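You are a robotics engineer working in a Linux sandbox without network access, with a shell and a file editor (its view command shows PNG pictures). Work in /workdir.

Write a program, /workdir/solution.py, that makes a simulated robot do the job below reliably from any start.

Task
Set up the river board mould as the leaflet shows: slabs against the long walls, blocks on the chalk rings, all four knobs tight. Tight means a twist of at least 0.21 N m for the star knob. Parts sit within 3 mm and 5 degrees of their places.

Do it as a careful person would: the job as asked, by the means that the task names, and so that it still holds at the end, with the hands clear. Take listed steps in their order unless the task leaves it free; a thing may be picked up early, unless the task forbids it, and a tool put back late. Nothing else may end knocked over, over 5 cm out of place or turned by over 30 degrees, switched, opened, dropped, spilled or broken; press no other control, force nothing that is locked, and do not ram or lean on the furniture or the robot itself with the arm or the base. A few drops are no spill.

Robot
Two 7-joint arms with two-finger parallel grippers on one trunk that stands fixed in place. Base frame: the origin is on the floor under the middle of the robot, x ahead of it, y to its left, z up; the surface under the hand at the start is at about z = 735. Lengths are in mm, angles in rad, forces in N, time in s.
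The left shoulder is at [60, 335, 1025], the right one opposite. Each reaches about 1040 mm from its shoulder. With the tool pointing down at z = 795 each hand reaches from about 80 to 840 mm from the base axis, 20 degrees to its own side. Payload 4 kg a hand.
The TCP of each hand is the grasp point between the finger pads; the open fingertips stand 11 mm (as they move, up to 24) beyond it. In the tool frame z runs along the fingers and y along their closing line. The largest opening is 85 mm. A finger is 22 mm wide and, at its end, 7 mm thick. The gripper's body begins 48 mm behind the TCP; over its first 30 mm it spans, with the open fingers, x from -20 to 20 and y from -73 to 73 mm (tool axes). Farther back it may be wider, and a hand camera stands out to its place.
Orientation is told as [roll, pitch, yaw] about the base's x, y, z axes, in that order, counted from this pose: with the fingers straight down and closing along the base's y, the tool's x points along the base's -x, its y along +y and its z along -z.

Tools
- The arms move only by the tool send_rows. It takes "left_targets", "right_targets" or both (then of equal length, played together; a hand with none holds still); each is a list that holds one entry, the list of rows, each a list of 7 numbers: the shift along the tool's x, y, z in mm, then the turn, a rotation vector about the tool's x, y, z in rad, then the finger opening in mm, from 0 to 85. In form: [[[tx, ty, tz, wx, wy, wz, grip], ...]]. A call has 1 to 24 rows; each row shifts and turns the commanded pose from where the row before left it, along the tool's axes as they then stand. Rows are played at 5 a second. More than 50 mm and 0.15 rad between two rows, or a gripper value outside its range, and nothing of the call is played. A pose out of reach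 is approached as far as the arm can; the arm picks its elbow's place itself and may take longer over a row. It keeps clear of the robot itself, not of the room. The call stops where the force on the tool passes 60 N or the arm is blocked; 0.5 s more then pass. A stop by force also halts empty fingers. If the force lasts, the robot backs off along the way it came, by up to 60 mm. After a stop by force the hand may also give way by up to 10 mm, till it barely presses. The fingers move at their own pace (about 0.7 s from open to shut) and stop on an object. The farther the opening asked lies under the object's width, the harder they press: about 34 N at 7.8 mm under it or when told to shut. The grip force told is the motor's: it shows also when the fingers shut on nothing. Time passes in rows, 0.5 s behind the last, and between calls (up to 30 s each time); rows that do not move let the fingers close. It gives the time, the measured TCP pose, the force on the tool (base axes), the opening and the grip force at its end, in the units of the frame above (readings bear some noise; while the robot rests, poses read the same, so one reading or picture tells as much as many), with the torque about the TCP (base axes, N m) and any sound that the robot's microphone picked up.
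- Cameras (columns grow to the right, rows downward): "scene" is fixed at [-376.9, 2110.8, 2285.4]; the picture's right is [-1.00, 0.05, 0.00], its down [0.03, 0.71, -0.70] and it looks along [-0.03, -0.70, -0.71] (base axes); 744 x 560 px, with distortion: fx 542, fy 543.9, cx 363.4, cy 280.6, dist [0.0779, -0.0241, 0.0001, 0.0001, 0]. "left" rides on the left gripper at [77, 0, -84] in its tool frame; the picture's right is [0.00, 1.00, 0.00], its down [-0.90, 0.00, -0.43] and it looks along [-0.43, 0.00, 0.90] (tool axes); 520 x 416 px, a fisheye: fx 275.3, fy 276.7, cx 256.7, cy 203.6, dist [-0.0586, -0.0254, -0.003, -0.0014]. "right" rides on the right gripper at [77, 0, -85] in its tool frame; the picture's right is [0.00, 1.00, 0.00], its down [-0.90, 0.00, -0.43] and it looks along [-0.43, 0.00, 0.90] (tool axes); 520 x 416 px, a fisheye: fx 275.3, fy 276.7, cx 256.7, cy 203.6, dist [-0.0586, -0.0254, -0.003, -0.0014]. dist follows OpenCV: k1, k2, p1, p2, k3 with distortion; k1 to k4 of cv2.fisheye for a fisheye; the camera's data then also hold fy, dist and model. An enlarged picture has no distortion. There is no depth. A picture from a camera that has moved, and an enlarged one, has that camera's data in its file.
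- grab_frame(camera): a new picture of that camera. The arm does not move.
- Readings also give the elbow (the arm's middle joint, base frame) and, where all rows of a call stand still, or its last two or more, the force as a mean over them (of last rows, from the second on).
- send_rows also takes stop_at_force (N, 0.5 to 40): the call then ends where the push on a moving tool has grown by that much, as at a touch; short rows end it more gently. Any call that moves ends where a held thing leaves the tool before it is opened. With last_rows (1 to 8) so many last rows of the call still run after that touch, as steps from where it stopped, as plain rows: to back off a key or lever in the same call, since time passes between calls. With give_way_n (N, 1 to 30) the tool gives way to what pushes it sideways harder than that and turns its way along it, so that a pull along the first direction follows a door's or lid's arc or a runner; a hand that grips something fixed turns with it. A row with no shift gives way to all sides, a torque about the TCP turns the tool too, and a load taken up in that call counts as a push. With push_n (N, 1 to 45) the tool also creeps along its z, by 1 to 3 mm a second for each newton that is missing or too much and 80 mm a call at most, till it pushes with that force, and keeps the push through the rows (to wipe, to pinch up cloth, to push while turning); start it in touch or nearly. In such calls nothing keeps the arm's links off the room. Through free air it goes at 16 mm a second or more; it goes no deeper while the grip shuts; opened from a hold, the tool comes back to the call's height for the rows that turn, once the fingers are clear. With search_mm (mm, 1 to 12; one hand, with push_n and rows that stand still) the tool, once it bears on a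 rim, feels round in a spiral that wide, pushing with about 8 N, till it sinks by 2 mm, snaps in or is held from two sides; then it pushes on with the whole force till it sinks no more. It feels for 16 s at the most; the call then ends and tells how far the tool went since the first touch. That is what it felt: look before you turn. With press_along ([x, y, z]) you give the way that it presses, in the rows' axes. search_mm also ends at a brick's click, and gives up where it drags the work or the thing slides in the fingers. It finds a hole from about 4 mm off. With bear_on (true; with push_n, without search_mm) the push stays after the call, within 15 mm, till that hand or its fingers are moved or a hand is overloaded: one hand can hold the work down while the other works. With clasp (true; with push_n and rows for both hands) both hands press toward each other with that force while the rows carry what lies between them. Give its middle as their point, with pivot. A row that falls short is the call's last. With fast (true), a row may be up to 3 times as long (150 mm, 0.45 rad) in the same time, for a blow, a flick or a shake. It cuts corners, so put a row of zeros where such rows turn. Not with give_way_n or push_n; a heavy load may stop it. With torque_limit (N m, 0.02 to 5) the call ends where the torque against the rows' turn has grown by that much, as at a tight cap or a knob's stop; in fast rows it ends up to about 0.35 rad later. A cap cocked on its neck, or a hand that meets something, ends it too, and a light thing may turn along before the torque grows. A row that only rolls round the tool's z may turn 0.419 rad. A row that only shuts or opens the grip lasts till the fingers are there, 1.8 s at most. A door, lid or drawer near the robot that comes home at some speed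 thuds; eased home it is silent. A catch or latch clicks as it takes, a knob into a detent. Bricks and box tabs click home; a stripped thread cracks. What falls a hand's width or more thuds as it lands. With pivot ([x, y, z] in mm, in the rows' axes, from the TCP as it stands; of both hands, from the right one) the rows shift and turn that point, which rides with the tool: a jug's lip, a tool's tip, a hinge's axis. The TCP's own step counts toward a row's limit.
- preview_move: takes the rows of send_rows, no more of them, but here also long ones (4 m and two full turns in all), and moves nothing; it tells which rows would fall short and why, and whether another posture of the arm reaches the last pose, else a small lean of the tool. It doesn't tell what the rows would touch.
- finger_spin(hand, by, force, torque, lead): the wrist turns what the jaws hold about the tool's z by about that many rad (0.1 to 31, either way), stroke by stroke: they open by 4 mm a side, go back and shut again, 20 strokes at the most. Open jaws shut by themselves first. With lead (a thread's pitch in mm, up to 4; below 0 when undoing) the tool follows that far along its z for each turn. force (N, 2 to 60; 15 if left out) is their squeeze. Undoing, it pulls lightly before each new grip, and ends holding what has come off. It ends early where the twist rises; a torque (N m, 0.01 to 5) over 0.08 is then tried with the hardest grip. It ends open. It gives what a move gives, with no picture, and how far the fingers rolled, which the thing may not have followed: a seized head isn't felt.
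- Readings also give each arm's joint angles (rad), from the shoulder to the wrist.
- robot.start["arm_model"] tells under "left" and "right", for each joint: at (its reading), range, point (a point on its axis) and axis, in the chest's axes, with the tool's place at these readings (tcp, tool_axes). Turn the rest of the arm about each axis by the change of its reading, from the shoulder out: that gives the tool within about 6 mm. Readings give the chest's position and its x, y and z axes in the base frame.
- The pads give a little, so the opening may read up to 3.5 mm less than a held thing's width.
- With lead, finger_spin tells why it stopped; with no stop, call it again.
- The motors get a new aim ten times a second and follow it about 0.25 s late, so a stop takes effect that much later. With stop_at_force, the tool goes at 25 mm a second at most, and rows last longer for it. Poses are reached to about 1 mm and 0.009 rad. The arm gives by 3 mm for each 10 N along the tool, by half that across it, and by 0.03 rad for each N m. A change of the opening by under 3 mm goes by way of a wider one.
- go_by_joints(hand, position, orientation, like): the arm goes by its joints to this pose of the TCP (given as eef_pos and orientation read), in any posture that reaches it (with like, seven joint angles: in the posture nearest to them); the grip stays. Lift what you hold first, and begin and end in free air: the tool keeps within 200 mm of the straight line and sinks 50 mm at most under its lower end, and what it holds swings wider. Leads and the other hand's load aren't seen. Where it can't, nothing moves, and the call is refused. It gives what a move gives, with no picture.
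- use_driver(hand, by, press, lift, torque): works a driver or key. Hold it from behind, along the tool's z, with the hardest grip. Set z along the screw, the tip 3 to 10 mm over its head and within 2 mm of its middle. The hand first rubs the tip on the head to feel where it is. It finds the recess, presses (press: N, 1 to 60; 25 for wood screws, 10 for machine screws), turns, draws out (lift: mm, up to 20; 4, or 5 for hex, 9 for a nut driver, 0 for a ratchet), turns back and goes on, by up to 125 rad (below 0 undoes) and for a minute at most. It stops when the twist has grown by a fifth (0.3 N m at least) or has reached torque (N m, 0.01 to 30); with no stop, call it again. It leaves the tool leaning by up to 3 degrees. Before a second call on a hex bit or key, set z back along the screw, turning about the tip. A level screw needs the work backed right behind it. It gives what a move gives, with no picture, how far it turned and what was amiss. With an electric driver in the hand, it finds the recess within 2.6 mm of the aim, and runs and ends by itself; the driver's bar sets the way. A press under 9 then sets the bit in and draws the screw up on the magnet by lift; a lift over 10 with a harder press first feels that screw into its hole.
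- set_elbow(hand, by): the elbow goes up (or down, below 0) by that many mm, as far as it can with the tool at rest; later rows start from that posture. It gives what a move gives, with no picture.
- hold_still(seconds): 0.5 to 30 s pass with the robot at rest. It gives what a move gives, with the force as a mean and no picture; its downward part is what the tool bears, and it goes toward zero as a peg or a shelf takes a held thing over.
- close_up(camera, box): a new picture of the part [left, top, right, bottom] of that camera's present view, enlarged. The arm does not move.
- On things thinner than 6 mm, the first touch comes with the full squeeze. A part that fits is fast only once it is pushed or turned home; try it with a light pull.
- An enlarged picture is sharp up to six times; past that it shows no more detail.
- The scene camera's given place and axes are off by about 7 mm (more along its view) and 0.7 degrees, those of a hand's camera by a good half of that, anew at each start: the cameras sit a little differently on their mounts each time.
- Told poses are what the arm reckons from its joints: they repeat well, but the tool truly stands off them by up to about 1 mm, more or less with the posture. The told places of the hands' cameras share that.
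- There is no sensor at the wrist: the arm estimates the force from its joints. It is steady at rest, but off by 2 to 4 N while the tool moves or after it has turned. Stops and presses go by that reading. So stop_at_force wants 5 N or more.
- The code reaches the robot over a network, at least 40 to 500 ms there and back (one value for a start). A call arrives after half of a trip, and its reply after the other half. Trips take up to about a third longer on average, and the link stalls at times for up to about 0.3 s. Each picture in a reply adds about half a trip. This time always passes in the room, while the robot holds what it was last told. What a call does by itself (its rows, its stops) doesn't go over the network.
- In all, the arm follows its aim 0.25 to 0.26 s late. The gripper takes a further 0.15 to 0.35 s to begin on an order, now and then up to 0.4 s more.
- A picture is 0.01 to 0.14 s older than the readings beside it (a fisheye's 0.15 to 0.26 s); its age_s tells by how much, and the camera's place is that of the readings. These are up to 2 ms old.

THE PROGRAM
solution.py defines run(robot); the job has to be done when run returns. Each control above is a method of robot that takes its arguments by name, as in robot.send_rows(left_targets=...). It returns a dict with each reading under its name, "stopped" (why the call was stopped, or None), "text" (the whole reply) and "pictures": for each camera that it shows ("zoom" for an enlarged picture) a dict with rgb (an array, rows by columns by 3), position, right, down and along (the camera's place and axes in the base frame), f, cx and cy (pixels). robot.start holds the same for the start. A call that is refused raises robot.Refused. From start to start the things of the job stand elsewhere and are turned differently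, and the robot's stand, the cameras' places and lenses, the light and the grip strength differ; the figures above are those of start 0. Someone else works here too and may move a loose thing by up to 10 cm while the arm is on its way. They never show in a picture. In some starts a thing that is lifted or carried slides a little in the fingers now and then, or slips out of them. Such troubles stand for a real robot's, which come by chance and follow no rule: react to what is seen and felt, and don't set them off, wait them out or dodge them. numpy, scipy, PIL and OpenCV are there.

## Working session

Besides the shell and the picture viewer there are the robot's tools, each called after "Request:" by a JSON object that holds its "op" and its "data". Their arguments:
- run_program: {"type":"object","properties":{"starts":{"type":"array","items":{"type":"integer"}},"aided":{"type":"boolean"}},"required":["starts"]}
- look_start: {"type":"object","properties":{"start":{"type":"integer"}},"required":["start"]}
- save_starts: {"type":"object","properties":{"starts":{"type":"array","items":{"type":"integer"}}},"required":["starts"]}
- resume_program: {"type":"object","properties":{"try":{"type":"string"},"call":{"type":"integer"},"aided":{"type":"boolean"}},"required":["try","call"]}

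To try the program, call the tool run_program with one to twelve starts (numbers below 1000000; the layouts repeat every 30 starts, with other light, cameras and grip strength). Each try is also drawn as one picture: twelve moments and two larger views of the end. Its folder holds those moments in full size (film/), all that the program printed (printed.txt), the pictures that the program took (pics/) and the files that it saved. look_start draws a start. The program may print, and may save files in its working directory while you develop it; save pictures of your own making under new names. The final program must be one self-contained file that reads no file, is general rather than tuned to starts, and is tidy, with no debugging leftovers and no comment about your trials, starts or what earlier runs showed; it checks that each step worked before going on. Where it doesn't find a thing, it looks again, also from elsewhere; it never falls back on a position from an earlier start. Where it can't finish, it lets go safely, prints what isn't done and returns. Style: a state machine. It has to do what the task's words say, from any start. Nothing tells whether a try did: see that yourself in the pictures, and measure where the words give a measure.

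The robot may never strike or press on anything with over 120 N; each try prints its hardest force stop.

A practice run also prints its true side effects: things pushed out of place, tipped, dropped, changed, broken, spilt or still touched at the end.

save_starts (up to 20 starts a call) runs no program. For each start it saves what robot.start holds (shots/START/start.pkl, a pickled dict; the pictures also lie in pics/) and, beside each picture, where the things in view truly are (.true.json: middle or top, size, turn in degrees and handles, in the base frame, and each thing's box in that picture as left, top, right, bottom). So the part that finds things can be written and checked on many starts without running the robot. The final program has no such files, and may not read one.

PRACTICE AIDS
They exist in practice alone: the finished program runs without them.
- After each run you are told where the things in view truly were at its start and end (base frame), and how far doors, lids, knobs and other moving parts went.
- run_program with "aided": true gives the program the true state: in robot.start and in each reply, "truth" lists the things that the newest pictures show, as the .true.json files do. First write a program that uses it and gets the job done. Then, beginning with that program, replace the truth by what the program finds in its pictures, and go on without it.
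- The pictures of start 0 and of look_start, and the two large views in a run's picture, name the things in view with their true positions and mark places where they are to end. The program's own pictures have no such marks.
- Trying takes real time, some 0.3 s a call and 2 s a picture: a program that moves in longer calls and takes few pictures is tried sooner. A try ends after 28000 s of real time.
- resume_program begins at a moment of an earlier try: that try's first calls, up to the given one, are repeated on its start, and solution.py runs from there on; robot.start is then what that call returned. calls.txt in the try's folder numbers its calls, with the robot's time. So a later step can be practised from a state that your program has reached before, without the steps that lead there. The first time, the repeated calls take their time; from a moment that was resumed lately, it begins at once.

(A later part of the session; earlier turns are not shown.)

```bash
cd /workdir; cat src/e_find.py src/f_arm.py
```

```text
# ---------------------------------------------------------------- finding things in pictures

class Chart:
    """A level grid over a part of the table, onto which pictures are laid."""

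    def __init__(self, views, low, high, cell):
        self.views, self.cell = views, cell
        self.xy = np.stack(np.meshgrid(np.arange(low[0], high[0], cell), np.arange(low[1], high[1], cell),
                                       indexing="ij"), -1)

    def layers(self, images, z, slant=1.35):
        """The images as they fall on the level z, and where each of them tells something."""
        points = np.dstack([self.xy, np.full(self.xy.shape[:2], z)])
        layers, seen = [], []
        for view, image in zip(self.views, images):
            pixels = view.pixels(points)
            layers.append(view.sample(pixels, image))
            seen.append(view.shows(pixels) & (np.linalg.norm(self.xy - view.eye[:2], axis=2) < slant * (view.eye[2] - z)))
        return np.array(layers), np.array(seen)

    def coloured(self, colour, z):
        """How well the pictures agree that something of this colour lies at the level z."""
        return agreed(*self.layers([colour(*view.tint) for view in self.views], z))

    def share(self, colour, z):
        """The share of the pictures that show this colour at the level z."""
        layers, seen = self.layers([colour(*view.tint) for view in self.views], z)
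        return (layers * seen).sum(0) / np.maximum(seen.sum(0), 1)

    def stencil(self, length, width, yaw, band):
        """A turned rectangle (with no width, a disc) and the band round it, each summing to one."""
        reach = math.ceil((math.hypot(length, width) / 2 + 1.5 * band) / self.cell)
        offsets = np.moveaxis(np.mgrid[-reach:reach + 1, -reach:reach + 1], 0, -1) * self.cell @ about(EZ, yaw)[:2, :2]
        out = (np.abs(offsets) - [length / 2, width / 2]).max(2) if width else np.linalg.norm(offsets, axis=2) - length / 2
        inside = np.clip(0.5 - out / self.cell, 0, 1)
        around = np.clip(0.5 - (out - band) / self.cell, 0, 1) - inside
        return np.float32(inside / inside.sum()), np.float32(around / around.sum())

    def peaks(self, score, least, apart):
        """The cells where the score is highest within a distance, best first."""
        tops = (score > least) & (score >= cv2.dilate(score, np.ones([2 * round(apart / self.cell) + 1] * 2, np.uint8)))
        return sorted(map(tuple, np.argwhere(tops)), key=lambda cell: -score[cell])

    def patches(self, image, length, width, least, band=8.0):
        """Where a patch of this size stands out in the image: score, place and yaw, best first."""
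        yaws = np.arange(0, 180, math.degrees(min(0.1, 12 / length))) if width else [0.0]
        scores = np.array([spread_over(image, np.subtract(*self.stencil(length, width, yaw, band))) for yaw in yaws])
        score, best = scores.max(0), scores.argmax(0)
        return [(score[cell], self.xy[cell], yaws[best[cell]]) for cell in self.peaks(score, least, 12)]


def agreed(layers, seen):
    count = seen.sum(0)
    mean = (layers * seen).sum(0) / np.maximum(count, 1)
    return np.float32((mean + np.where(seen, layers, 1).min(0) * (count > 0)) / 2)


def spread_over(image, stencil):
    return cv2.filter2D(np.float32(image), -1, stencil, borderType=cv2.BORDER_CONSTANT)


def spot_plate(views):
    """The pose of the white plate on the wooden board, roughly, or None."""
    chart = Chart(views, (150, -550), (950, 550), 5.0)
    warmth = [np.log((view.rgb[..., 0] + 10) / (view.rgb[..., 2] + 10)) for view in views]
    layers, seen = chart.layers(warmth, PLATE_Z, 3.0)
    layers -= np.array([np.percentile(layer[where], 30) for layer, where in zip(layers, seen)])[:, None, None]
    share = seen / np.maximum(seen.sum(0), 1)
    white = (np.exp(-(layers / 0.17) ** 2) * share).sum(0) + 0.6 * ~seen.any(0)
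    wood = (np.exp(-((layers - 0.42) / 0.2) ** 2) * share).sum(0)
    best, pose = 0.12, None
    for yaw in np.arange(-90, 90, 3.0):
        inside, around = chart.stencil(170, 310, yaw, 20)
        score = spread_over(white, inside) ** 3 * spread_over(wood, around)
        cell = np.unravel_index(score.argmax(), score.shape)
        if score[cell] > best:
            best, pose = score[cell], frame([*chart.xy[cell], PLATE_Z], about(EZ, yaw)) @ frame(-PLATE_MIDDLE)
    return pose


def fit_camera(arm, plate, views):
    """Set the arm's camera mount and white balance from views of the plate. Gives the plate's pose and the fit."""
    fits = []
    for shift in ((0, 0, 0), (0, 12, 0), (0, -12, 0), (10, 0, 0), (-10, 0, 0)):
        arm.mount = arm.told_mount
        pose, _ = fit_mount(arm, rim(PLATE_OUTLINE, 0, 1, 8, sign=-1), plate @ frame(shift), views, (12, 10, 8, 6, 4, 3, 2))
        fits.append((*fit_mount(arm, plate_edges(), pose, views, (2, 1.5, 1.5, 1, 1, 1)), arm.mount))
        if fits[-1][1] > 0.85:
            break
    pose, quality, arm.mount = max(fits, key=lambda fit: fit[1])
    for view in views:
        view.clear = view.clear_pixels()
    arm.white = white_of(views, pose)
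    return pose, quality


def white_of(views, plate):
    """The colour that the white plate has in these views."""
    points = carry(plate, [[x, y, 0] for x in range(-50, 51, 10) for y in range(-120, 121, 10)])
    colours = np.vstack([view.sample(view.pixels(points))[view.shows(view.pixels(points))] for view in views])
    colours = colours[colours.max(1) <= max(245, np.percentile(colours.max(1), 10))]
    return np.median(colours / colours.mean(1, keepdims=True), 0)


def best_views(views, place, count=5):
    """The views that show a place from nearest and most steeply."""
    showing = [view for view in views if view.shows(view.pixels(place[None]))[0]]
    return sorted(showing, key=lambda view: size(view.eye - place) ** 2 / (view.eye[2] - place[2]))[:count]


def colour_match(kind, pose, views, blockers=()):
    """The share of a part's upper side that has its colour in the views."""
    points = carry(pose, kind.cloud[::len(kind.cloud) // 150] * 0.75)
    shares = []
    for view in views:
        pixels = view.pixels(points)
        clear = view.shows(pixels) & ~hidden_by(blockers, view.eye, points)
        shares.append(kind.colour(*view.sample(pixels[clear], np.dstack(view.tint)).T))
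    shares = np.concatenate(shares + [[]])
    return float(shares.mean()) if len(shares) else 0.0


def bar_guesses(chart):
    """Poses of bars from pairs of dark holes in bright grey."""
    levels = np.arange(TABLE_Z + 10, PLATE_Z + 16, 6.0)
    around = chart.stencil(13, 0, 0, 3)[1]
    ring = np.uint8(around > around.max() / 2)
    scores = []
    for z in levels:
        light, seen = chart.layers([cv2.GaussianBlur(view.tint[2], (0, 0), 1) for view in chart.views], z, 1.0)
        contrast = np.array([np.clip(1 - (layer + 0.1) / (cv2.erode(layer, ring) + 0.1), 0, 1) for layer in light])
        scores.append(agreed(contrast, seen) * ramp(spread_over(chart.coloured(is_grey, z), around), 0.4, 0.8))
    score, best = np.max(scores, 0), np.argmax(scores, 0)
    holes = [(score[cell], np.r_[chart.xy[cell], levels[best[cell]]]) for cell in chart.peaks(score, 0.1, 8)[:30]]
    pairs = [(min(s, t), a, b) for (s, a), (t, b) in itertools.combinations(holes, 2) if abs(size(a - b) - 2 * STUD_X) < 7]
    return [frame((a + b) / 2 - BAR.height / 2 * EZ, swing(unit((a - b) * [1, 1, 0]), a - b) @ about(EZ, heading(a - b)))
            for _, a, b in sorted(pairs, key=lambda pair: -pair[0])[:6]]


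def guesses(kind, chart):
    """Rough poses at which an upright part of this kind may lie, best first."""
    if kind is BAR:
        return bar_guesses(chart)
    found = []
    length, width = (kind.length - 2, 0) if kind.round else (kind.length, min(kind.width, 42))
    for floor in (BOARD_Z, TABLE_Z + 3, PLATE_Z + 10):
        image = chart.coloured(kind.colour, floor + kind.height - (4 if kind.round else 0))
        found += [(score, frame([*xy, floor + kind.height / 2], about(EZ, yaw)))
                  for score, xy, yaw in chart.patches(image, length, width, 0.15 if kind is KNOB else 0.3)[:KIT[kind] + 4]]
    return [pose for _, pose in sorted(found, key=lambda entry: -entry[0])]


def best_fit(kind, starts, views, blockers, prior, reach=6.0, edges=None):
    """Fit a part from several first guesses. Gives the best pose and how well edges and colour agree with it."""
    edges = kind.edges if edges is None else edges
    rough = [fit_pose(edges, start, views, reach * np.array([1, 0.7, 0.45, 0.3]), prior, blockers) for start in starts]
    rough.sort(key=lambda fit: -fit[1] * (0.3 + colour_match(kind, fit[0], views, blockers)))
    fine = [fit_pose(edges, pose, views, (1.5, 1.0, 1.0), prior, blockers) for pose, _ in rough[:3]]
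    rated = [(pose, share * ramp(colour_match(kind, pose, views, blockers), 0.2, 0.6)) for pose, share in fine]
    return max(rated, key=lambda fit: fit[1])


def grooves_sorted(kind, pose, views):
    """The pose, turned end for end if it is a long wall's and the views show the grooves on its other side."""
    if kind is not LONG_WALL:
        return pose
    x, y, z = kind.edges[:, :3].T
    grooves = kind.edges[(np.abs(np.abs(x) - GROOVE_Y) < 7.1) & (y > 2) & (y < 7.9) & (z > 19.9)]
    ways = spun(pose, 0, 180)
    this, other = (fit_pose(grooves, way, views, (1.5, 1.0), stiffness(0.3, 0.01))[1] for way in ways)
    return ways[other > this + 0.15]


def spun(pose, *angles):
    return [pose @ frame(rot=about(EZ, angle)) for angle in angles]


def upright_starts(kind, guess):
    return spun(guess, *{SLAB: (0, 180), KNOB: (0, 20, 40)}.get(kind, (0,)))


def tipped_starts(kind, place):
    """Poses of a round part that lies on its rim."""
    return [frame(place + 15 * EZ, about(EZ, yaw) @ about(EY, tilt) @ about(EZ, spin))
            for yaw in range(0, 360, 30) for tilt in (90, 55) for spin in ((0, 30) if kind is KNOB else (0,))]


def regions(chart, image, least_area):
    """The enclosing rectangles (pose, length, width) of the large connected regions of an image, largest first."""
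    mask = cv2.morphologyEx(np.uint8(image > 0.4), cv2.MORPH_OPEN, np.ones((3, 3), np.uint8))
    outlines = cv2.findContours(mask, cv2.RETR_EXTERNAL, cv2.CHAIN_APPROX_NONE)[0]
    found = []
    for outline in sorted(outlines, key=cv2.contourArea, reverse=True):
        if cv2.contourArea(outline) * chart.cell ** 2 > least_area:
            middle, sides, yaw = cv2.minAreaRect(np.float32(chart.xy[outline[:, 0, 1], outline[:, 0, 0]]))
            found.append((frame([*middle, 0], about(EZ, yaw)), *sides))
    return found


def slide_onto(edges, starts, views, reach):
    """Fit a level outline from several first guesses. Gives the best pose and the share of edges found."""
    prior = stiffness([50, 50, 0.05], [0.01, 0.01, 20])
    return max((fit_pose(edges, start, views, reach * np.array([1, 0.7, 0.5, 0.3, 0.2, 0.12]), prior)
                for start in starts), key=lambda fit: fit[1])


# ---------------------------------------------------------------- the arms

UPPER_ARM, FOREARM, HAND_LENGTH = 421.0, 314.0, 309.5
TOUCH = 10.0


class Setback(Exception):
    """A step did not go as planned."""


class Arm:
    """One arm with its gripper and camera. It keeps both the measured pose (tool) and the commanded one (aim)."""

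    def __init__(self, robot, side):
        self.robot, self.side, self.sign = robot, side, 1 if side == "left" else -1
        self.shoulder = np.array([60.0, 330.0 * self.sign, 1025.0])
        self.read(robot.start)
        self.aim, self.opening = self.tool, min(85.0, self.gap)
        picture = robot.start["pictures"][side]
        self.lens = {k: v for k, v in picture.items() if k != "rgb"}
        self.mount = self.told_mount = inverse(self.tool) @ told_camera(picture)
        self.white, self.strength = np.ones(3), 34.0

    def read(self, reply):
        rot = Rotation.from_euler("xyz", reply[self.side + "_orientation"]).as_matrix()
        self.tool = frame(reply[self.side + "_eef_pos"], rot @ TOOL_DOWN)
        self.gap = reply[self.side + "_finger_gap"]
        self.squeeze = reply[self.side + "_grasp_force"]
        self.elbow = np.array(reply[self.side + "_elbow"])
        self.roll = reply[self.side + "_joint angles"][6]
        self.stopped, self.report = reply.get("stopped"), reply.get("text", "")

    def to_wrist(self, pose):
        return pose[:3, 3] - HAND_LENGTH * pose[:3, 2] - self.shoulder

    def strain(self, pose):
        """How near the joints come to their ends at a pose, with the elbow up: 0 at ease, infinite out of reach."""
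        x, y, z = self.to_wrist(pose)
        span = math.hypot(x, y, z)
        if not 255 < span < 731 or pose[1, 3] * self.sign < -240:
            return math.inf
        rise = math.asin(z / span)
        upper = rise + math.acos((span ** 2 + UPPER_ARM ** 2 - FOREARM ** 2) / (2 * span * UPPER_ARM))
        lower = rise - math.acos((span ** 2 + FOREARM ** 2 - UPPER_ARM ** 2) / (2 * span * FOREARM))
        ahead, left = np.array([[x, y, 0], [-y, x, 0]]) / math.hypot(x, y)
        forearm = math.cos(lower) * ahead + math.sin(lower) * EZ
        along = forearm @ pose[:3, :3]
        folded = (math.sin(lower) * ahead - math.cos(lower) * EZ) @ pose[:3, 2]
        roll = abs(math.atan2(along[1], along[0]))
        margins = ((731 - span) / 30, (span - 255) / 30, (1.53 - upper) / 0.2, (folded - 0.15) / 0.25,
                   (1.95 - math.acos(np.clip(along[2], -1, 1))) / 0.25, (2.88 - roll) / 0.7)
        return math.inf if min(margins) < 0 else sum(2 * max(0, 1 - margin) ** 2 for margin in margins)

    def rows_along(self, poses, openings):
        steps = [inverse(a) @ b for a, b in zip([self.aim] + poses, poses)]
        return [[*np.round(step[:3, 3], 4).tolist(), *np.round(turn_of(step[:3, :3]), 6).tolist(), float(opening)]
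                for step, opening in zip(steps, openings)]

    def play(self, poses, openings=None, **options):
        """Run through the poses, a row each. False if the arm was stopped on the way."""
        openings = openings or [self.opening] * len(poses)
        for first in range(0, len(poses), 24):
            batch, grips = poses[first:first + 24], openings[first:first + 24]
            self.read(self.robot.send_rows(**{self.side + "_targets": [self.rows_along(batch, grips)]}, **options))
            self.opening = grips[-1]
            if "out of reach" in self.report:
                self.aim = self.tool
                raise Setback("a pose was out of reach")
            if "push_n" in options or "now the measured one" in self.report:
                self.aim = self.tool
            else:
                self.aim = nearest_on([self.aim] + batch, self.tool) if self.stopped else batch[-1]
            if self.stopped:
                return False
        return True

    def unwound(self, pose, near=None):
        """A pose as a yaw and a lean; the yaw is counted on the turn that the wrist allows, or near a given one."""
        yaw = heading(-swing(pose[:3, 2], -EZ) @ pose[:3, 0])
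        near = self.middle_yaw(pose) if near is None else near
        return near + wrapped(yaw - near), turn_of((about(EZ, yaw) @ TOOL_DOWN).T @ pose[:3, :3])

    def middle_yaw(self, pose):
        return heading(self.to_wrist(pose)) + 180.0 * self.sign

    def path(self, goals, step):
        """Poses along straight lines through the goals, eased at each of them."""
        poses = [self.aim]
        yaw_a, lean_a = self.unwound(self.aim, self.middle_yaw(self.aim) - self.sign * math.degrees(self.roll))
        for goal in goals:
            start, (yaw_b, lean_b) = poses[-1][:3, 3], self.unwound(goal, yaw_a)
            if abs(yaw_b - yaw_a) > 10:
                yaw_b = self.unwound(goal)[0]
            swept = math.radians(abs(yaw_b - yaw_a)) + size(lean_b - lean_a)
            count = int(max(size(goal[:3, 3] - start) / step, swept / 0.146)) + 1
            speeds = np.r_[0.5, np.ones(count - 1), 0.5] if count > 1 or step > 20 else np.ones(1)
            poses += [frame(start + u * (goal[:3, 3] - start),
                            about(EZ, yaw_a + u * (yaw_b - yaw_a)) @ TOOL_DOWN @ turn(lean_a + u * (lean_b - lean_a)))
                      for u in np.cumsum(np.r_[speeds, [0] * (goal is not goals[-1])]) / speeds.sum()]
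            yaw_a, lean_a = yaw_b, lean_b
        return poses[1:]

    def move(self, *goals, step=46.0, rest=0, **options):
        poses = self.path(goals, step)
        return self.play(poses + poses[-1:] * rest, **options)

    def go(self, *goals, **options):
        """A move through free air, which nothing should stop. The readings then take the drift out of the aim."""
        if not self.move(*goals, **options):
            raise Setback("the arm was stopped on its way")
        self.aim = part_way(self.aim, self.tool, 1.0 if apart(self.aim, self.tool)[0] > 2.0 else 0.4)

    def settle(self, goal):
        """Go to a pose nearby, and once more if the readings show the hand off it by more than its usual play."""
        self.go(goal, step=12)
        distance, angle = apart(self.tool, goal)
        if distance > 1.0 or angle > 0.5:
            self.go(goal, step=12)

    def sink(self, bottom, *stages):
        """Go down on the line through a pose, in stages of (height above it, step), until a touch. True if none came."""
        heights = [self.aim[2, 3] - bottom[2, 3]]
        for height, step in stages:
            heights += list(np.linspace(heights[-1], height, max(0, math.ceil((heights[-1] - height) / step)) + 1)[1:])
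        return self.play([shifted(bottom, height * EZ) for height in heights[1:]], stop_at_force=TOUCH)

    def wriggle(self, bottom, high, low, radius=1.4):
        """Go down between two heights above a pose in small circles, so that a held part finds its guides."""
        angles = np.arange(21) * np.pi / 4
        offsets = np.c_[radius * np.cos(angles), radius * np.sin(angles), np.linspace(high, low, len(angles))]
        return self.play([shifted(bottom, offset) for offset in [*offsets, low * EZ]], stop_at_force=TOUCH + 4)

    def press(self, poses, force, **options):
        """Run through the poses while pressing straight down."""
        return self.play(poses, push_n=force, press_along=(-self.aim[2, :3]).round(4).tolist(), **options)

    def grip(self, opening, rest=0):
        self.opening = float(np.clip(opening, 0, 85))
        return self.play([self.aim] * (1 + rest))

    def raise_elbow(self):
        """Bring the elbow back on top if it has drifted to a side."""
        sideways = unit(np.cross(EZ, self.to_wrist(self.tool)))
        if abs((self.elbow - self.shoulder) @ sideways) > 140:
            self.read(self.robot.set_elbow(hand=self.side, by=200))
            self.aim = self.tool

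    def look(self, at=None, radius=None):
        """A new picture, enlarged round a place where that shows it better."""
        if at is not None:
            point = carry(inverse(self.tool @ self.mount), at)
            middle, half = project(self.lens, point), max(44.0, self.lens["f"] * math.atan2(radius, size(point)))
            low, high = np.maximum(middle - half, 0), np.minimum(middle + half, (520, 416))
            if half < 150 and (high - low).min() > half:
                reply = self.robot.close_up(camera=self.side, box=[int(v) for v in (*low, *high)])
                return View(reply["pictures"]["zoom"], self)
        return View(self.robot.grab_frame(camera=self.side)["pictures"][self.side], self)


def nearest_on(poses, tool):
    """The pose on a path that comes nearest to the tool's."""
    poses_near = []
    for a, b in zip(poses, poses[1:]):
        way, gone = (np.r_[to[:3, 3] - a[:3, 3], 100 * turn_of(to[:3, :3] @ a[:3, :3].T)] for to in (b, tool))
        share = np.clip(gone @ way / (way @ way + 1e-9), 0, 1)
        poses_near.append((size(gone - share * way), part_way(a, b, share)))
    return min(poses_near, key=lambda entry: entry[0])[1]
```

```bash
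cd /workdir; cat src/g_bench.py
```

```text
# ---------------------------------------------------------------- what stands on the table

class Part:
    """One part of the kit, and how well the pictures bear it out. Its slot is None as long as it lies loose."""

    def __init__(self, kind, pose, rating=1.0):
        self.kind, self.pose, self.rating = kind, pose, rating
        self.slot, self.look, self.screwing, self.moved_aside = None, None, None, False

    @property
    def place(self):
        return self.pose[:3, 3]

    @property
    def tilt(self):
        return angle_between(self.pose[:3, 2], EZ)

    def nearest_way(self, target):
        """The target, turned so that the part, which looks the same that way, need turn the least."""
        if self.kind.round:
            return frame(target[:3, 3], swing(self.pose[:3, 2], target[:3, 2]) @ self.pose[:3, :3])
        return max(spun(target, *self.kind.spins), key=lambda way: way[:3, 0] @ self.pose[:3, 0])

    def sits_at(self, target, leeway=0.0):
        distance, angle = apart(self.pose, self.nearest_way(target))
        return distance < {BLOCK: 1.5, LEVEL: 1.7}.get(self.kind, 2.5) + leeway and angle < 4.0


class Relief:
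    """The height of all that stands on the table, on a millimetre grid, also widened by 1 to 7 mm."""

    CORNER, SHAPE = np.array([50, -850]), (1100, 1700)

    def __init__(self, patches, clouds):
        heights = np.full(self.SHAPE, TABLE_Z * 10, np.uint16)
        for outline in sorted(patches, key=lambda outline: outline[0, 2]):
            cv2.fillConvexPoly(heights, np.int32(np.round(outline[:, :2] - self.CORNER)[:, ::-1]), int(outline[0, 2] * 10))
        for cloud in clouds:
            np.maximum.at(heights, self.cells(cloud), np.uint16(cloud[:, 2] * 10))
        self.widened = [cv2.morphologyEx(heights, cv2.MORPH_CLOSE, np.ones((3, 3), np.uint8))]
        for margin in range(7):
            shape = cv2.MORPH_RECT if margin % 2 else cv2.MORPH_CROSS
            self.widened.append(cv2.dilate(self.widened[-1], cv2.getStructuringElement(shape, (3, 3))))

    def cells(self, points):
        return tuple(np.clip(np.round(points[:, :2] - self.CORNER).astype(int), 0, np.subtract(self.SHAPE, 1)).T)

    def under(self, points, margin=0):
        return self.widened[margin][self.cells(points)] / 10

    def room(self, tool, gap):
        """How many mm the gripper could be off to a side at this pose before it meets something; -1 if it does."""
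        points = carry(tool, gripper_points(round(gap)))
        points = points[points[:, 2] - 0.8 < self.under(points, 7)]
        for margin in range(8):
            if (points[:, 2] - 0.8 < self.under(points, margin)).any():
                return margin - 1
        return 7


class Bench:
    """The plate, the board under it, the parts, and the other things that the hands must keep clear of."""

    def __init__(self, plate):
        self.plate, self.board, self.parts, self.clutter = plate, None, [], []

    def loose(self, kind=None):
        return [part for part in self.parts if kind in (None, part.kind) and part.slot is None]

    def seated(self, kind=None):
        return [part for part in self.parts if kind in (None, part.kind) and part.slot]

    def open_slots(self):
        filled = [part.slot for part in self.parts]
        return [slot for slot in LEAFLET if slot not in filled]

    def guides(self, kind):
        """The parts in the mould that set the place of a part of this kind."""
        return self.seated({SHORT_WALL: LONG_WALL, SLAB: LONG_WALL, BLOCK: SLAB}[kind]) if kind in (SHORT_WALL, SLAB, BLOCK) else []

    def target(self, slot):
        """The pose for a slot, as the plate and the parts in the mould stand now."""
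        pose, guides = self.plate @ slot.pose, self.guides(slot.kind)

        def nearest(part, *points):
            return min(carry(part.pose, points), key=lambda point: size(point - pose[:3, 3]))

        if slot.kind is BLOCK and guides:
            slab = min(guides, key=lambda part: size(part.place - pose[:3, 3]))
            pose[:2, 3] += 0.6 * (nearest(slab, (STUD_Y, RING_Y, 0), (-STUD_Y, RING_Y, 0)) - pose[:3, 3])[:2]
        if slot.kind is SHORT_WALL and len(guides) == 2:
            a, b = (nearest(wall, (GROOVE_Y, 0, 0), (-GROOVE_Y, 0, 0)) for wall in guides)
            pose = frame([*(a + b)[:2] / 2, pose[2, 3]], about(EZ, wrapped(heading(a - b), 180)))
        return pose

    def goals(self, kind):
        return [(slot, self.target(slot)) for slot in self.open_slots() if slot.kind is kind]

    def blockers(self, *without):
        return [placed([part.kind.box], part.pose)[0] for part in self.parts if part not in without]

    def relief(self, *without):
        patches = [outline_at(self.plate, PLATE_OUTLINE), outline_at(self.board, BOARD_OUTLINE)]
        patches += [outline_at(self.plate, circle(3, x, y, 8), STUD_HEIGHT) for x, y in STUDS]
        patches += [outline_at(self.plate, rectangle(112 + 0.5 * z, 450, -230, 190), z - 24) for z in range(0, 300, 10)]
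        return Relief(patches + self.clutter, [carry(part.pose, part.kind.cloud) for part in self.parts if part not in without])

    def move_plate(self, pose):
        for part in self.parts:
            if part.slot:
                part.pose = pose @ inverse(self.plate) @ part.pose
        self.plate = pose

    def mould_edges(self):
        return np.vstack([plate_edges()] + [moved_edges(wall.kind.body, inverse(self.plate) @ wall.pose, 0.3)
                                            for wall in self.seated(LONG_WALL)])

    def measure_plate(self, views):
        """Fit the plate, with the walls that are on it, anew. False if it is not where it was."""
        near, far = (fit_pose(self.mould_edges(), self.plate, views, reaches, level_play(play), self.blockers())
                     for play, reaches in ((1.5, (2.0, 1.5, 1.0)), (8.0, (8, 6, 4, 2.5, 1.5, 1.0))))
        pose, quality = far if far[1] > near[1] + 0.05 else near
        if quality > 0.35:
            self.move_plate(pose)
        return quality > 0.35

    def find_plate_again(self, views):
        """Look for the plate, with all that is on it, where it covers the board. False if it was not found."""
        chart = Chart(views, self.plate[:2, 3] - 330, self.plate[:2, 3] + 330, 5.0)
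        yaw, starts = heading(self.plate[:3, 0]), [self.plate]
        for _, xy, along in chart.patches(1 - chart.share(is_pine, PLATE_Z), *np.ptp(PLATE_OUTLINE, axis=0), 0.1, 18)[:3]:
            middle = frame([*xy, PLATE_Z], about(EZ, yaw + wrapped(along - yaw, 180)))
            starts += [middle @ frame(shift - PLATE_MIDDLE) for shift in itertools.product((-12, 0, 12), (-30, -15, 0, 15, 30), [0])]
        pose, quality = slide_onto(self.mould_edges(), starts, views, 12)
        if quality > 0.35:
            self.move_plate(pose)
        return quality > 0.35 and self.measure_plate(views)

    def refresh(self, part, views):
        """Fit a part anew that lies in the mould and has hardly moved. False if it does not show there."""
        pose, quality = fit_pose(part.kind.seated_edges, part.pose, views, (2.5, 1.5, 1.0), level_play(1.5), self.blockers(part))
        if quality > 0.35:
            part.pose = pose
        return quality > 0.35

    def fit_gripped(self, part, tool, view):
        """Fit a part on which the pads have just shut, and keep how its edges show, to tell later if it has slid."""
        blockers, part.look = self.blockers(part), None
        prior = stiffness([1 if part.kind.round else 0.3, 2, 0.1], [1, 0.1, 8 if part.kind is KNOB else 1.5], tool[:3, :3])
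        pose, rating = best_fit(part.kind, [part.pose], [view], blockers, prior, 3.0)
        if rating > 0.5:
            part.pose, part.look = pose, edges_as_seen(part.kind.edges, pose, view, blockers)
            part.look[:, 17] *= 1 + 3 * (part.look[:, 3:6] @ pose[:3, :3].T @ tool[:3, 1]) ** 2

    def fit_held(self, part, tool, view):
        """Fit a part between the pads. They can let it slide, and swing about their line. True if it has."""
        blockers, axes = self.blockers(part), tool[:3, :3]
        steady = best_fit(part.kind, [part.pose], [view], blockers, stiffness([0.4, 1, 0.15], [0.5, 0.15, 0.7], axes), 2.5, part.look)
        starts = [tool @ frame([0, 0, drop], about(EY, swung)) @ inverse(tool) @ part.pose
                  for drop, swung in itertools.product((0, 5, 11), (0, -6, 6, -14, 14))]
        slid = best_fit(part.kind, starts, [view], blockers, stiffness([3, 1, 5], [0.5, 8, 0.7], axes), 4.0, part.look)
        distance, angle = apart(steady[0], slid[0])
        clearly = slid[1] > steady[1] + 0.08 and (distance > 1.5 or angle > (4 if part.kind.round else 1.5))
        part.pose, part.rating = slid if clearly else steady
        return clearly or part.rating < 0.5

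    def map_surroundings(self, views):
        """Find the board, and the large blue things beside it: cloths, one of them in a tub."""
        chart = Chart(views, self.plate[:2, 3] - (330, 700), self.plate[:2, 3] + (330, 700), 5.0)
        boards = chart.patches(chart.share(is_pine, BOARD_Z), *np.ptp(BOARD_OUTLINE, axis=0), 0.2, 18)
        if not boards:
            raise Setback("the board was not found")
        _, xy, yaw = boards[0]
        self.board = slide_onto(rim(BOARD_OUTLINE, 0, 1, 10), [frame([*xy, BOARD_Z], about(EZ, yaw))], views, 8)[0]
        self.clutter = []
        for pose, length, width in regions(chart, chart.coloured(is_blue, CLOTH_Z), 5000):
            starts = [frame([*(pose[:2, 3] + shift), TUB_Z], about(EZ, heading(self.board[:3, 0]) + yaw))
                      for shift in itertools.product(range(-44, 45, 22), repeat=2) for yaw in (0, 90)]
            tub, quality = slide_onto(tub_edges(), starts, best_views(views, shifted(pose, TUB_Z * EZ)[:3, 3] * [1, 0.8, 1], 4), 14)
            self.clutter.append(outline_at(tub, tub_outline(TUB_LENGTH + 2, TUB_WIDTH + 2), 2) if quality > 0.42 else
                                outline_at(pose, rectangle(-length / 2, length / 2, -width / 2, width / 2), CLOTH_Z))

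    def floors(self, points, *without):
        """The height of what lies under each of the points: the table, the board, the plate or a slab in the mould."""
        heights = np.full(len(points), TABLE_Z)
        slabs = [(rectangle(-100, 100, SLAB_BACK, 16), slab.pose @ frame(SLAB.height / 2 * EZ))
                 for slab in self.seated(SLAB) if slab not in without]
        for outline, top in [(BOARD_OUTLINE, self.board), (PLATE_OUTLINE, self.plate)] + slabs:
            local = carry(inverse(top), points)[:, :2]
            heights[((local > outline.min(0) + 1) & (local < outline.max(0) - 1)).all(1)] = top[2, 3]
        return heights

    def is_free(self, kind, pose, *without, sunk=4.0):
        """Whether a part could lie here: not in the clutter, on the leaflet, in the board or in another part."""
        x, y, _ = carry(inverse(self.plate), pose[:3, 3])
        if x > 112 and -230 < y < 190 or pose[2, 3] > PLATE_Z + 80:
            return False
        if any(cv2.pointPolygonTest(np.float32(outline[:, :2]), tuple(pose[:2, 3]), True) > -10 for outline in self.clutter):
            return False
        points = carry(pose, kind.cloud[::len(kind.cloud) // 300] * 0.8)
        return (points[:, 2] + sunk < self.floors(points, *without)).mean() < 0.02 and all(
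            (np.abs(carry(inverse(middle), points)) < half).all(1).mean() < 0.15 for middle, half in self.blockers(*without))

    def locate(self, kind, guess, views, *without):
        """Fit a part near a guess: lying flat, unless it fits clearly better leaning or tipped over."""
        blockers = self.blockers(*without) + [box_between([*BOARD_OUTLINE[0], -20], [*BOARD_OUTLINE[2], -1], self.board)]
        foot = np.r_[guess[:2, 3], self.floors(guess[None, :3, 3], *without)]
        level = frame(foot + kind.height / 2 * EZ, about(EZ, heading(guess[:3, 0])))
        flat = best_fit(kind, upright_starts(kind, level), views, blockers, level_play(8, 10))
        starts = upright_starts(kind, guess) + (tipped_starts(kind, foot) if kind.round and flat[1] < 0.55 else [])
        free = best_fit(kind, starts, views, blockers, stiffness([8, 8, 3], 10))
        slightly = angle_between(free[0][:3, 2], EZ) < (30 if kind.round else 3.5) and abs(free[0][2, 3] - level[2, 3]) < 7
        lies_flat = flat[1] > free[1] - (0.25 if slightly else 0.1) and self.is_free(kind, flat[0], *without)
        pose, rating = flat if lies_flat else free
        return grooves_sorted(kind, pose, views), rating

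    def find(self, kind, chart):
        """Add the parts of a kind that are missing, as far as the chart's views show them."""
        places = []
        for guess in guesses(kind, chart):
            if self.is_free(kind, guess, sunk=10) and all(size(guess[:2, 3] - other[:2, 3]) > 14 for other in places):
                places.append(guess)
        found = [self.locate(kind, guess, best_views(chart.views, guess[:3, 3], 4)) for guess in places[:self.missing(kind) + 5]]
        for pose, rating in sorted(found, key=lambda fit: -fit[1]):
            if self.missing(kind) and rating > 0.4 and self.is_free(kind, pose, sunk=8):
                self.parts.append(Part(kind, pose, rating))

    def missing(self, kind):
        """How many more parts of a kind to look for. Shadows can pass for knobs, so doubtful ones don't count."""
        return KIT[kind] - sum(part.kind is kind and (kind is not KNOB or part.rating > 0.52) for part in self.parts)


def level_play(shift, turned=None):
    """The prior for something that lies level and may have shifted and turned by so many mm and degrees."""
    return stiffness([shift, shift, 0.02], [0.02, 0.02, turned or shift / 2])


def outline_at(pose, outline, z=0.0):
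    return np.c_[carry(pose, np.c_[outline, np.zeros(len(outline))])[:, :2], np.full(len(outline), pose[2, 3] + z)]


def moved_edges(edges, pose, weight):
    turned = (edges[:, :15].reshape(-1, 5, 3) @ pose[:3, :3].T).reshape(-1, 15)
    return np.hstack([turned[:, :3] + pose[:3, 3], turned[:, 3:], edges[:, 15:] * [1, 1, weight]])
```

```bash
cd /workdir; cat src/h_plan.py src/h_screw.py
```

```text
# ---------------------------------------------------------------- planning how a part is held and moved

SAFE_Z = 850.0
SLAB_STANDOFF = 17.5
PAD_BITE = 6.0


class Hold:
    """A way to hold a part across its width: this far from its middle, leaning about the line of closing."""

    def __init__(self, kind, flip, offset, lean, depth):
        low, high = kind.span(offset)
        self.lean, self.width = lean, high - low
        corner = PAD_BITE * math.cos(math.radians(lean)) + 11 * abs(math.sin(math.radians(lean)))
        height = max(kind.height / 2 - depth + PAD_BITE, 2 + corner - kind.height / 2)
        pinch = frame([offset, (low + high) / 2, height], about(EZ, flip) @ about(EY, lean) @ TOOL_DOWN)
        self.pose = pinch @ frame((PAD_BITE - tip_reach(self.width)) * EZ)
        self.cost = 25 * (offset / kind.length) ** 2 + abs(lean) / 25 + (lean / 30) ** 2 + 0.5 * (depth < kind.depths[0])


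@functools.lru_cache(None)
def holds(kind):
    if kind.round:
        return [Hold(kind, 0, 0, lean, kind.depths[0]) for lean in (-20, -10, 0, 10, 15, 20, 30, 45, 60)]
    offsets = np.linspace(-1, 1, 13) * min(kind.length / 2 - 10, 90)
    return [Hold(kind, *choice) for choice in itertools.product((0, 180), offsets, (-20, -10, 0, 10, 20, 30, 40), kind.depths)]


def carrying_height(kind):
    """How high a part's underside is carried, so that it clears the studs even after a slide and a swing."""
    return SAFE_Z + 8 + 0.16 * kind.length


def lifted(tool, kind, pose):
    """The tool's pose when it holds the part that was at this pose high enough to carry it."""
    return shifted(tool, max(0.0, carrying_height(kind) - carry(pose, kind.hull)[:, 2].min()) * EZ)


def with_tips_at(tool, gap, height):
    """The tool's pose, raised if need be until no part of the gripper is under a height."""
    return shifted(tool, max(0.0, height - carry(tool, gripper_points(round(gap)))[:, 2].min()) * EZ)


def top_of(part):
    return carry(part.pose, part.kind.hull)[:, 2].max()


def cramp(play, wanted):
    """The cost of having fewer mm of play than wanted."""
    return 0.35 * max(0.0, wanted - play) ** 2 if play > 0 else math.inf


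class Strokes:
    """The angles between which an arm can turn a knob that stands at a pose; it turns from high to low."""

    def __init__(self, arm, hold, pose):
        self.arm, self.hold = arm, hold
        angles = arm.middle_yaw(pose @ hold.pose) + np.arange(-150, 151, 10)
        easy = [(angle, arm.strain(self.tool(pose[:3, 3], angle)) < 1.6) for angle in angles]
        runs = [[angle for angle, _ in run] for able, run in itertools.groupby(easy, lambda entry: entry[1]) if able]
        self.low, *_, self.high = max(runs + [[0.0]], key=len) * 2
        self.cost = 400 / (self.high - self.low) if self.high - self.low >= 100 else math.inf

    def tool(self, place, angle):
        return frame(place, about(EZ, angle)) @ self.hold.pose


Drop = collections.namedtuple("Drop", "cost slot target tool opening strokes")
Plan = collections.namedtuple("Plan", "cost arm part hold held tool opening drop")
NO_DROP = Drop(math.inf, *[None] * 5)


def landing(slot, target):
    """Where a part is let go. A slab stays a finger's thickness off its wall."""
    return target @ frame(SLAB_STANDOFF * EY) if slot and slot.kind is SLAB else target


def plan_drop(arm, kind, hold, goals, relief):
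    """The cheapest way to put a part, held like this, at one of the goals (slot or None, pose)."""
    options = []
    for slot, target in goals:
        target, strokes = landing(slot, target), None
        ways = spun(target, *kind.spins)
        if slot and hold.lean > 30 + 10 * (not kind.round):
            continue
        if slot and kind is KNOB:
            strokes = Strokes(arm, hold, shifted(target, 35 * EZ))
            ways = [frame(target[:3, 3], about(EZ, strokes.high))]
        for way in ways:
            tool = way @ hold.pose
            cost = strokes.cost if strokes else arm.strain(tool) + arm.strain(lifted(tool, kind, way))
            options.append(Drop(cost + 0.001 * size(arm.to_wrist(tool)), slot, target, tool, None, strokes))
    best = NO_DROP
    for option in sorted(options, key=lambda option: option.cost):
        if option.cost >= best.cost:
            break
        room = relief.room(option.tool, hold.width)
        opening = hold.width + 2 * np.clip(room - 1, 2, 6)
        best = min(best, option._replace(cost=option.cost + cramp(room, 4), opening=opening), key=lambda drop: drop.cost)
    return best


def plan_move(bench, arms, parts, goals, skews=(0,)):
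    """The cheapest way for one of the arms to take one of the parts, all of a kind, to one of the goals, or None."""
    kind, emptied = parts[0].kind, bench.relief(*parts)
    around = functools.cache(bench.relief)
    drops = functools.cache(lambda arm, hold: plan_drop(arm, kind, hold, goals, emptied))
    options = []
    for part, hold, spin, skew in itertools.product(parts, holds(kind), kind.spins, skews):
        tool = part.pose @ frame(rot=about(EZ, spin) @ about(EX, skew)) @ hold.pose
        if tool[2, 2] < -0.7 and abs(tool[2, 1]) < (0.14 if part.tilt > 30 else 0.45):
            cost = hold.cost + (skew / 6) ** 2 + 4 * (1 + tool[2, 2]) + 20 * max(0.0, 0.52 - part.rating)
            cost += 0.8 * (kind is KNOB and spin % 60 > 0)
            held = inverse(hold.pose) @ frame(rot=about(EZ, -spin))
            for arm in arms:
                distance, angle = apart(arm.tool, tool)
                strain = arm.strain(tool) + arm.strain(lifted(tool, kind, part.pose))
                options.append(Plan(cost + strain + distance / 1000 + angle / 500, arm, part, hold, held, tool, None, None))
    best = Plan(math.inf, *[None] * 7)
    for option in sorted(options, key=lambda option: option.cost):
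        if option.cost >= best.cost:
            break
        drop = drops(option.arm, option.hold)
        if option.cost + drop.cost < best.cost:
            width = option.hold.width
            play, spare = max((min(spare, around(option.part).room(option.tool, width + 2 * spare) + 0.5), spare)
                              for spare in (8, 6, 4, 3, 2, 1))
            option = option._replace(cost=option.cost + drop.cost + cramp(play, 5), opening=width + 2 * spare, drop=drop)
            best = min(best, option, key=lambda plan: plan.cost)
    if best.part is None and len(skews) == 1 and not kind.round:
        return plan_move(bench, arms, parts, goals, (-10, -6, 6, 10))
    return best if best.part else None


def free_spots(bench, part, count=5):
    """Poses on the board where a part can stand with room for the fingers all round it, handiest first."""
    kind, relief = part.kind, bench.relief(part)
    half = np.array([kind.length / 2 + (24 if kind.round else 4), kind.width / 2 + 24])
    footprint = np.c_[np.mgrid[-1:1:41j, -1:1:15j].reshape(2, -1).T * half, np.zeros(41 * 15)]
    spots = []
    for x, y, yaw in itertools.product(range(-140, 141, 10), range(-340, 341, 10), (0,) if kind.round else (0, 90)):
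        pose = bench.board @ frame([x, y, kind.height / 2], about(EZ, yaw))
        if relief.under(carry(pose, footprint), 3).max() < BOARD_Z + 1 and relief.under(carry(pose, kind.hull)).min() > BOARD_Z - 1:
            spots.append(pose)
    chosen = []
    for pose in sorted(spots, key=lambda pose: size(pose[:2, 3] - (450, 0))):
        if len(chosen) < count and all(apart(pose, other)[0] > 70 or apart(pose, other)[1] > 45 for other in chosen):
            chosen.append(pose)
    return chosen


def plan_detour(bench, arms, part, goals):
    """A move of a part to a free spot from which it can go on to one of the goals, if there are any; or None."""
    plans = []
    for spot in free_spots(bench, part):
        plan = plan_move(bench, arms, [part], [(None, spot)])
        if plan and goals:
            lying, part.pose = part.pose, spot
            onward = plan_move(bench, arms, [part], goals)
            part.pose = lying
            plan = onward and plan._replace(cost=plan.cost + onward.cost)
        if plan:
            plans.append(plan)
    return min(plans, key=lambda plan: plan.cost, default=None)


def plan_next(bench, arms, parts):
    """The best move for one of the parts: straight to a place in the mould or, where that is hard, to a free spot."""
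    goals = bench.goals(parts[0].kind)
    upright = [part for part in parts if part.tilt < 30]
    direct = plan_move(bench, arms, upright, goals) if upright else None
    if direct and (direct.cost < 7.5 or direct.part.moved_aside):
        return direct
    plans = [plan_detour(bench, arms, part, goals) for part in parts]
    return min(filter(None, plans + [direct]), key=lambda plan: plan.cost, default=None)


def over_part(plan):
    """The tool's pose before a grasp: backed off upward, square to the line of closing."""
    way = unit(EZ - plan.tool[2, 1] * plan.tool[:3, 1])
    rise = with_tips_at(plan.tool, plan.opening, max(top_of(plan.part) + 15, 812))[2, 3] - plan.tool[2, 3]
    return shifted(plan.tool, way * rise / way[2])


def squared(pose, tool, held):
    """A part's pose once the pads have shut on it and turned it square to them, as it is meant to be held."""
    actual = inverse(tool) @ pose
    swung = turn_of(actual[:3, :3] @ held[:3, :3].T)[1]
    return tool @ frame([actual[0, 3], held[1, 3], actual[2, 3]], turn(swung * EY) @ held[:3, :3])


def stands_off(slab, target):
    """Whether a slab lies in the mould, short of its wall."""
    x, y, z = carry(inverse(target), slab.place)
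    return abs(x) < 3 and -1 < y < 24 and abs(z) < 3 and apart(slab.pose, target)[1] < 10


Clamp = collections.namedtuple("Clamp", "cost arm start opening end width")


def plan_clamp(bench, arms, slab, slot):
    """How to reach round a slab and its wall and draw the slab home by closing the fingers; or None."""
    target, relief, options = bench.target(slot), bench.relief(), []
    wall_back = SLAB_BACK - LONG_WALL.width
    for arm, offset, lean, flip in itertools.product(arms, (-26, -32, -40), (0, 10, -10, 20), (0, 180)):
        live = SLAB.span(offset)[1]
        inner = carry(inverse(target) @ slab.pose, [offset, live, 0])[1] + 3
        opening, width = min(85.0, inner - wall_back + 4), live - wall_back
        start, end = (target @ frame([offset, y, SLAB.height / 2 - 5], about(EZ, flip) @ about(EY, lean) @ TOOL_DOWN)
                      @ frame(-tip_reach(opening) * EZ) for y in (inner - opening / 2, live - width / 2))
        room = relief.room(start, opening)
        cost = arm.strain(end) + arm.strain(shifted(start, 70 * EZ)) + abs(lean) / 20 + sum(apart(arm.tool, start)) / 300
        if room >= 0 and cost < math.inf:
            options.append(Clamp(cost + max(0, 2 - room), arm, start, opening, end, width))
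    return min(options, key=lambda option: option.cost, default=None)


def route(arm, goal, relief, lowest=SAFE_Z, load=np.zeros((0, 3))):
    """Waypoints that take the gripper, and the points of its load, over everything to a goal."""
    points = np.vstack([gripper_points(round(arm.gap))[::5], load])

    def over(pose, height):
        return shifted(pose, max(0.0, height - carry(pose, points)[:, 2].min()) * EZ)

    def faults(waypoints):
        poses = arm.path(waypoints, 46.0)[len(arm.path(waypoints[:1], 46.0)):len(arm.path(waypoints[:-1], 46.0))]
        touching = [(cloud[:, 2] < relief.under(cloud, 7) + 5).any() for cloud in (carry(pose, points) for pose in poses)]
        return sum(touching) + sum(arm.strain(pose) == math.inf for pose in poses)

    routes = []
    for height in (lowest, lowest + 35, lowest + 70):
        up, down = over(arm.aim, height), over(goal, height)
        hubs = [frame([450, np.clip(pose[1, 3], -200, 200), max(up[2, 3], down[2, 3])], pose[:3, :3]) for pose in (up, down)]
        for waypoints in ([up, down, goal], [up, *hubs, down, goal]):
            routes.append((faults(waypoints), waypoints))
            if not routes[-1][0]:
                return waypoints
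    return min(routes, key=lambda entry: entry[0])[1]


# ---------------------------------------------------------------- turning a knob

KNOB_FLATS, KNOB_TIPS, KNOB_OPENING, KNOB_PITCH = 27.6, 31.9, 41.0, 1.0
FULL_SQUEEZE_AT = 7.8
RUNNING_GRIP, TIGHTENING_GRIP = 9.0, 21.0


class Screwing:
    """A knob on its stud, and the strokes of the hand that turns it. Angles fall as it is done up."""

    def __init__(self, arm, strokes, knob, seat):
        self.arm, self.strokes, self.knob = arm, strokes, knob
        self.angle, self.turned, self.times_tight = self.hand_angle(strokes.high - 130), 0.0, 0
        self.note(seat)

    def note(self, seat):
        """Take over the knob's pose as it was last measured."""
        self.seat = seat[:3, 3]
        self.flats, self.height = heading(self.knob.pose[:3, 0]), self.knob.place[2] - self.seat[2]

    def hand_angle(self, near):
        return near + wrapped(heading((self.arm.tool @ inverse(self.strokes.hold.pose))[:3, 0]) - near)

    def tool(self, angle, height):
        return self.strokes.tool(self.seat + max(height, 0.0) * EZ, angle)

    def sweep(self, to, carrying, **options):
        """Turn the hand to an angle; with the knob in its fingers it follows the thread down."""
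        count = math.ceil(abs(to - self.angle) / (8.3 if self.strokes.hold.lean else 17.0 if carrying else 23.5))
        sunk = carrying * KNOB_PITCH * (self.angle - to) / 360
        through = self.arm.play([self.tool(self.angle + u * (to - self.angle), self.height - u * sunk)
                                 for u in np.linspace(0, 1, count + 1)], **options)
        if not through:
            to = self.hand_angle((self.angle + to) / 2)
        if carrying:
            self.turned += self.angle - to
            self.height -= KNOB_PITCH * (self.angle - to) / 360
            self.flats = to + np.interp(self.arm.gap, [KNOB_FLATS + 0.8, KNOB_FLATS + 2.4, KNOB_TIPS], [0, 15, 30])
            self.knob.pose = frame(self.seat + max(self.height, 0.0) * EZ, about(EZ, self.flats))
        self.angle = to
        return through

    def take_hold(self, force):
        """Open, go back to the start of a stroke and shut on two flats of the star with a force."""
        arm = self.arm
        arm.grip(KNOB_OPENING)
        if not self.sweep(self.strokes.high - (self.strokes.high - self.flats) % 60, False):
            raise Setback("the open fingers met something at a knob")
        if apart(arm.tool, arm.aim)[0] > 1.3:
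            arm.settle(arm.aim)
        arm.grip(KNOB_FLATS - FULL_SQUEEZE_AT * min(1.0, force / arm.strength))
        if not KNOB_FLATS - 1.5 < arm.gap < KNOB_TIPS + 1.5:
            raise Setback("the fingers did not close on the knob")

    def stroke(self):
        """One light stroke. False if the knob did not keep up with the fingers."""
        self.take_hold(RUNNING_GRIP)
        gap, room = self.arm.gap, self.angle - self.strokes.low
        through = self.sweep(self.angle - room + (room - 30) % 60, True, torque_limit=0.3)
        return through and abs(self.arm.gap - gap) < 0.9

    def forces_fingers_apart(self):
        """Turn in small steps with a firm grip. True once the star, held by its flats, rides the fingers open."""
        self.take_hold(TIGHTENING_GRIP)
        on_flats = False
        for _ in range(int(min(130, self.angle - self.strokes.low) // 8)):
            on_flats |= self.arm.gap < KNOB_FLATS + 1.0
            self.sweep(self.angle - 8, True)
            if on_flats and self.arm.gap > KNOB_FLATS + 1.4:
                return True
        return False
```

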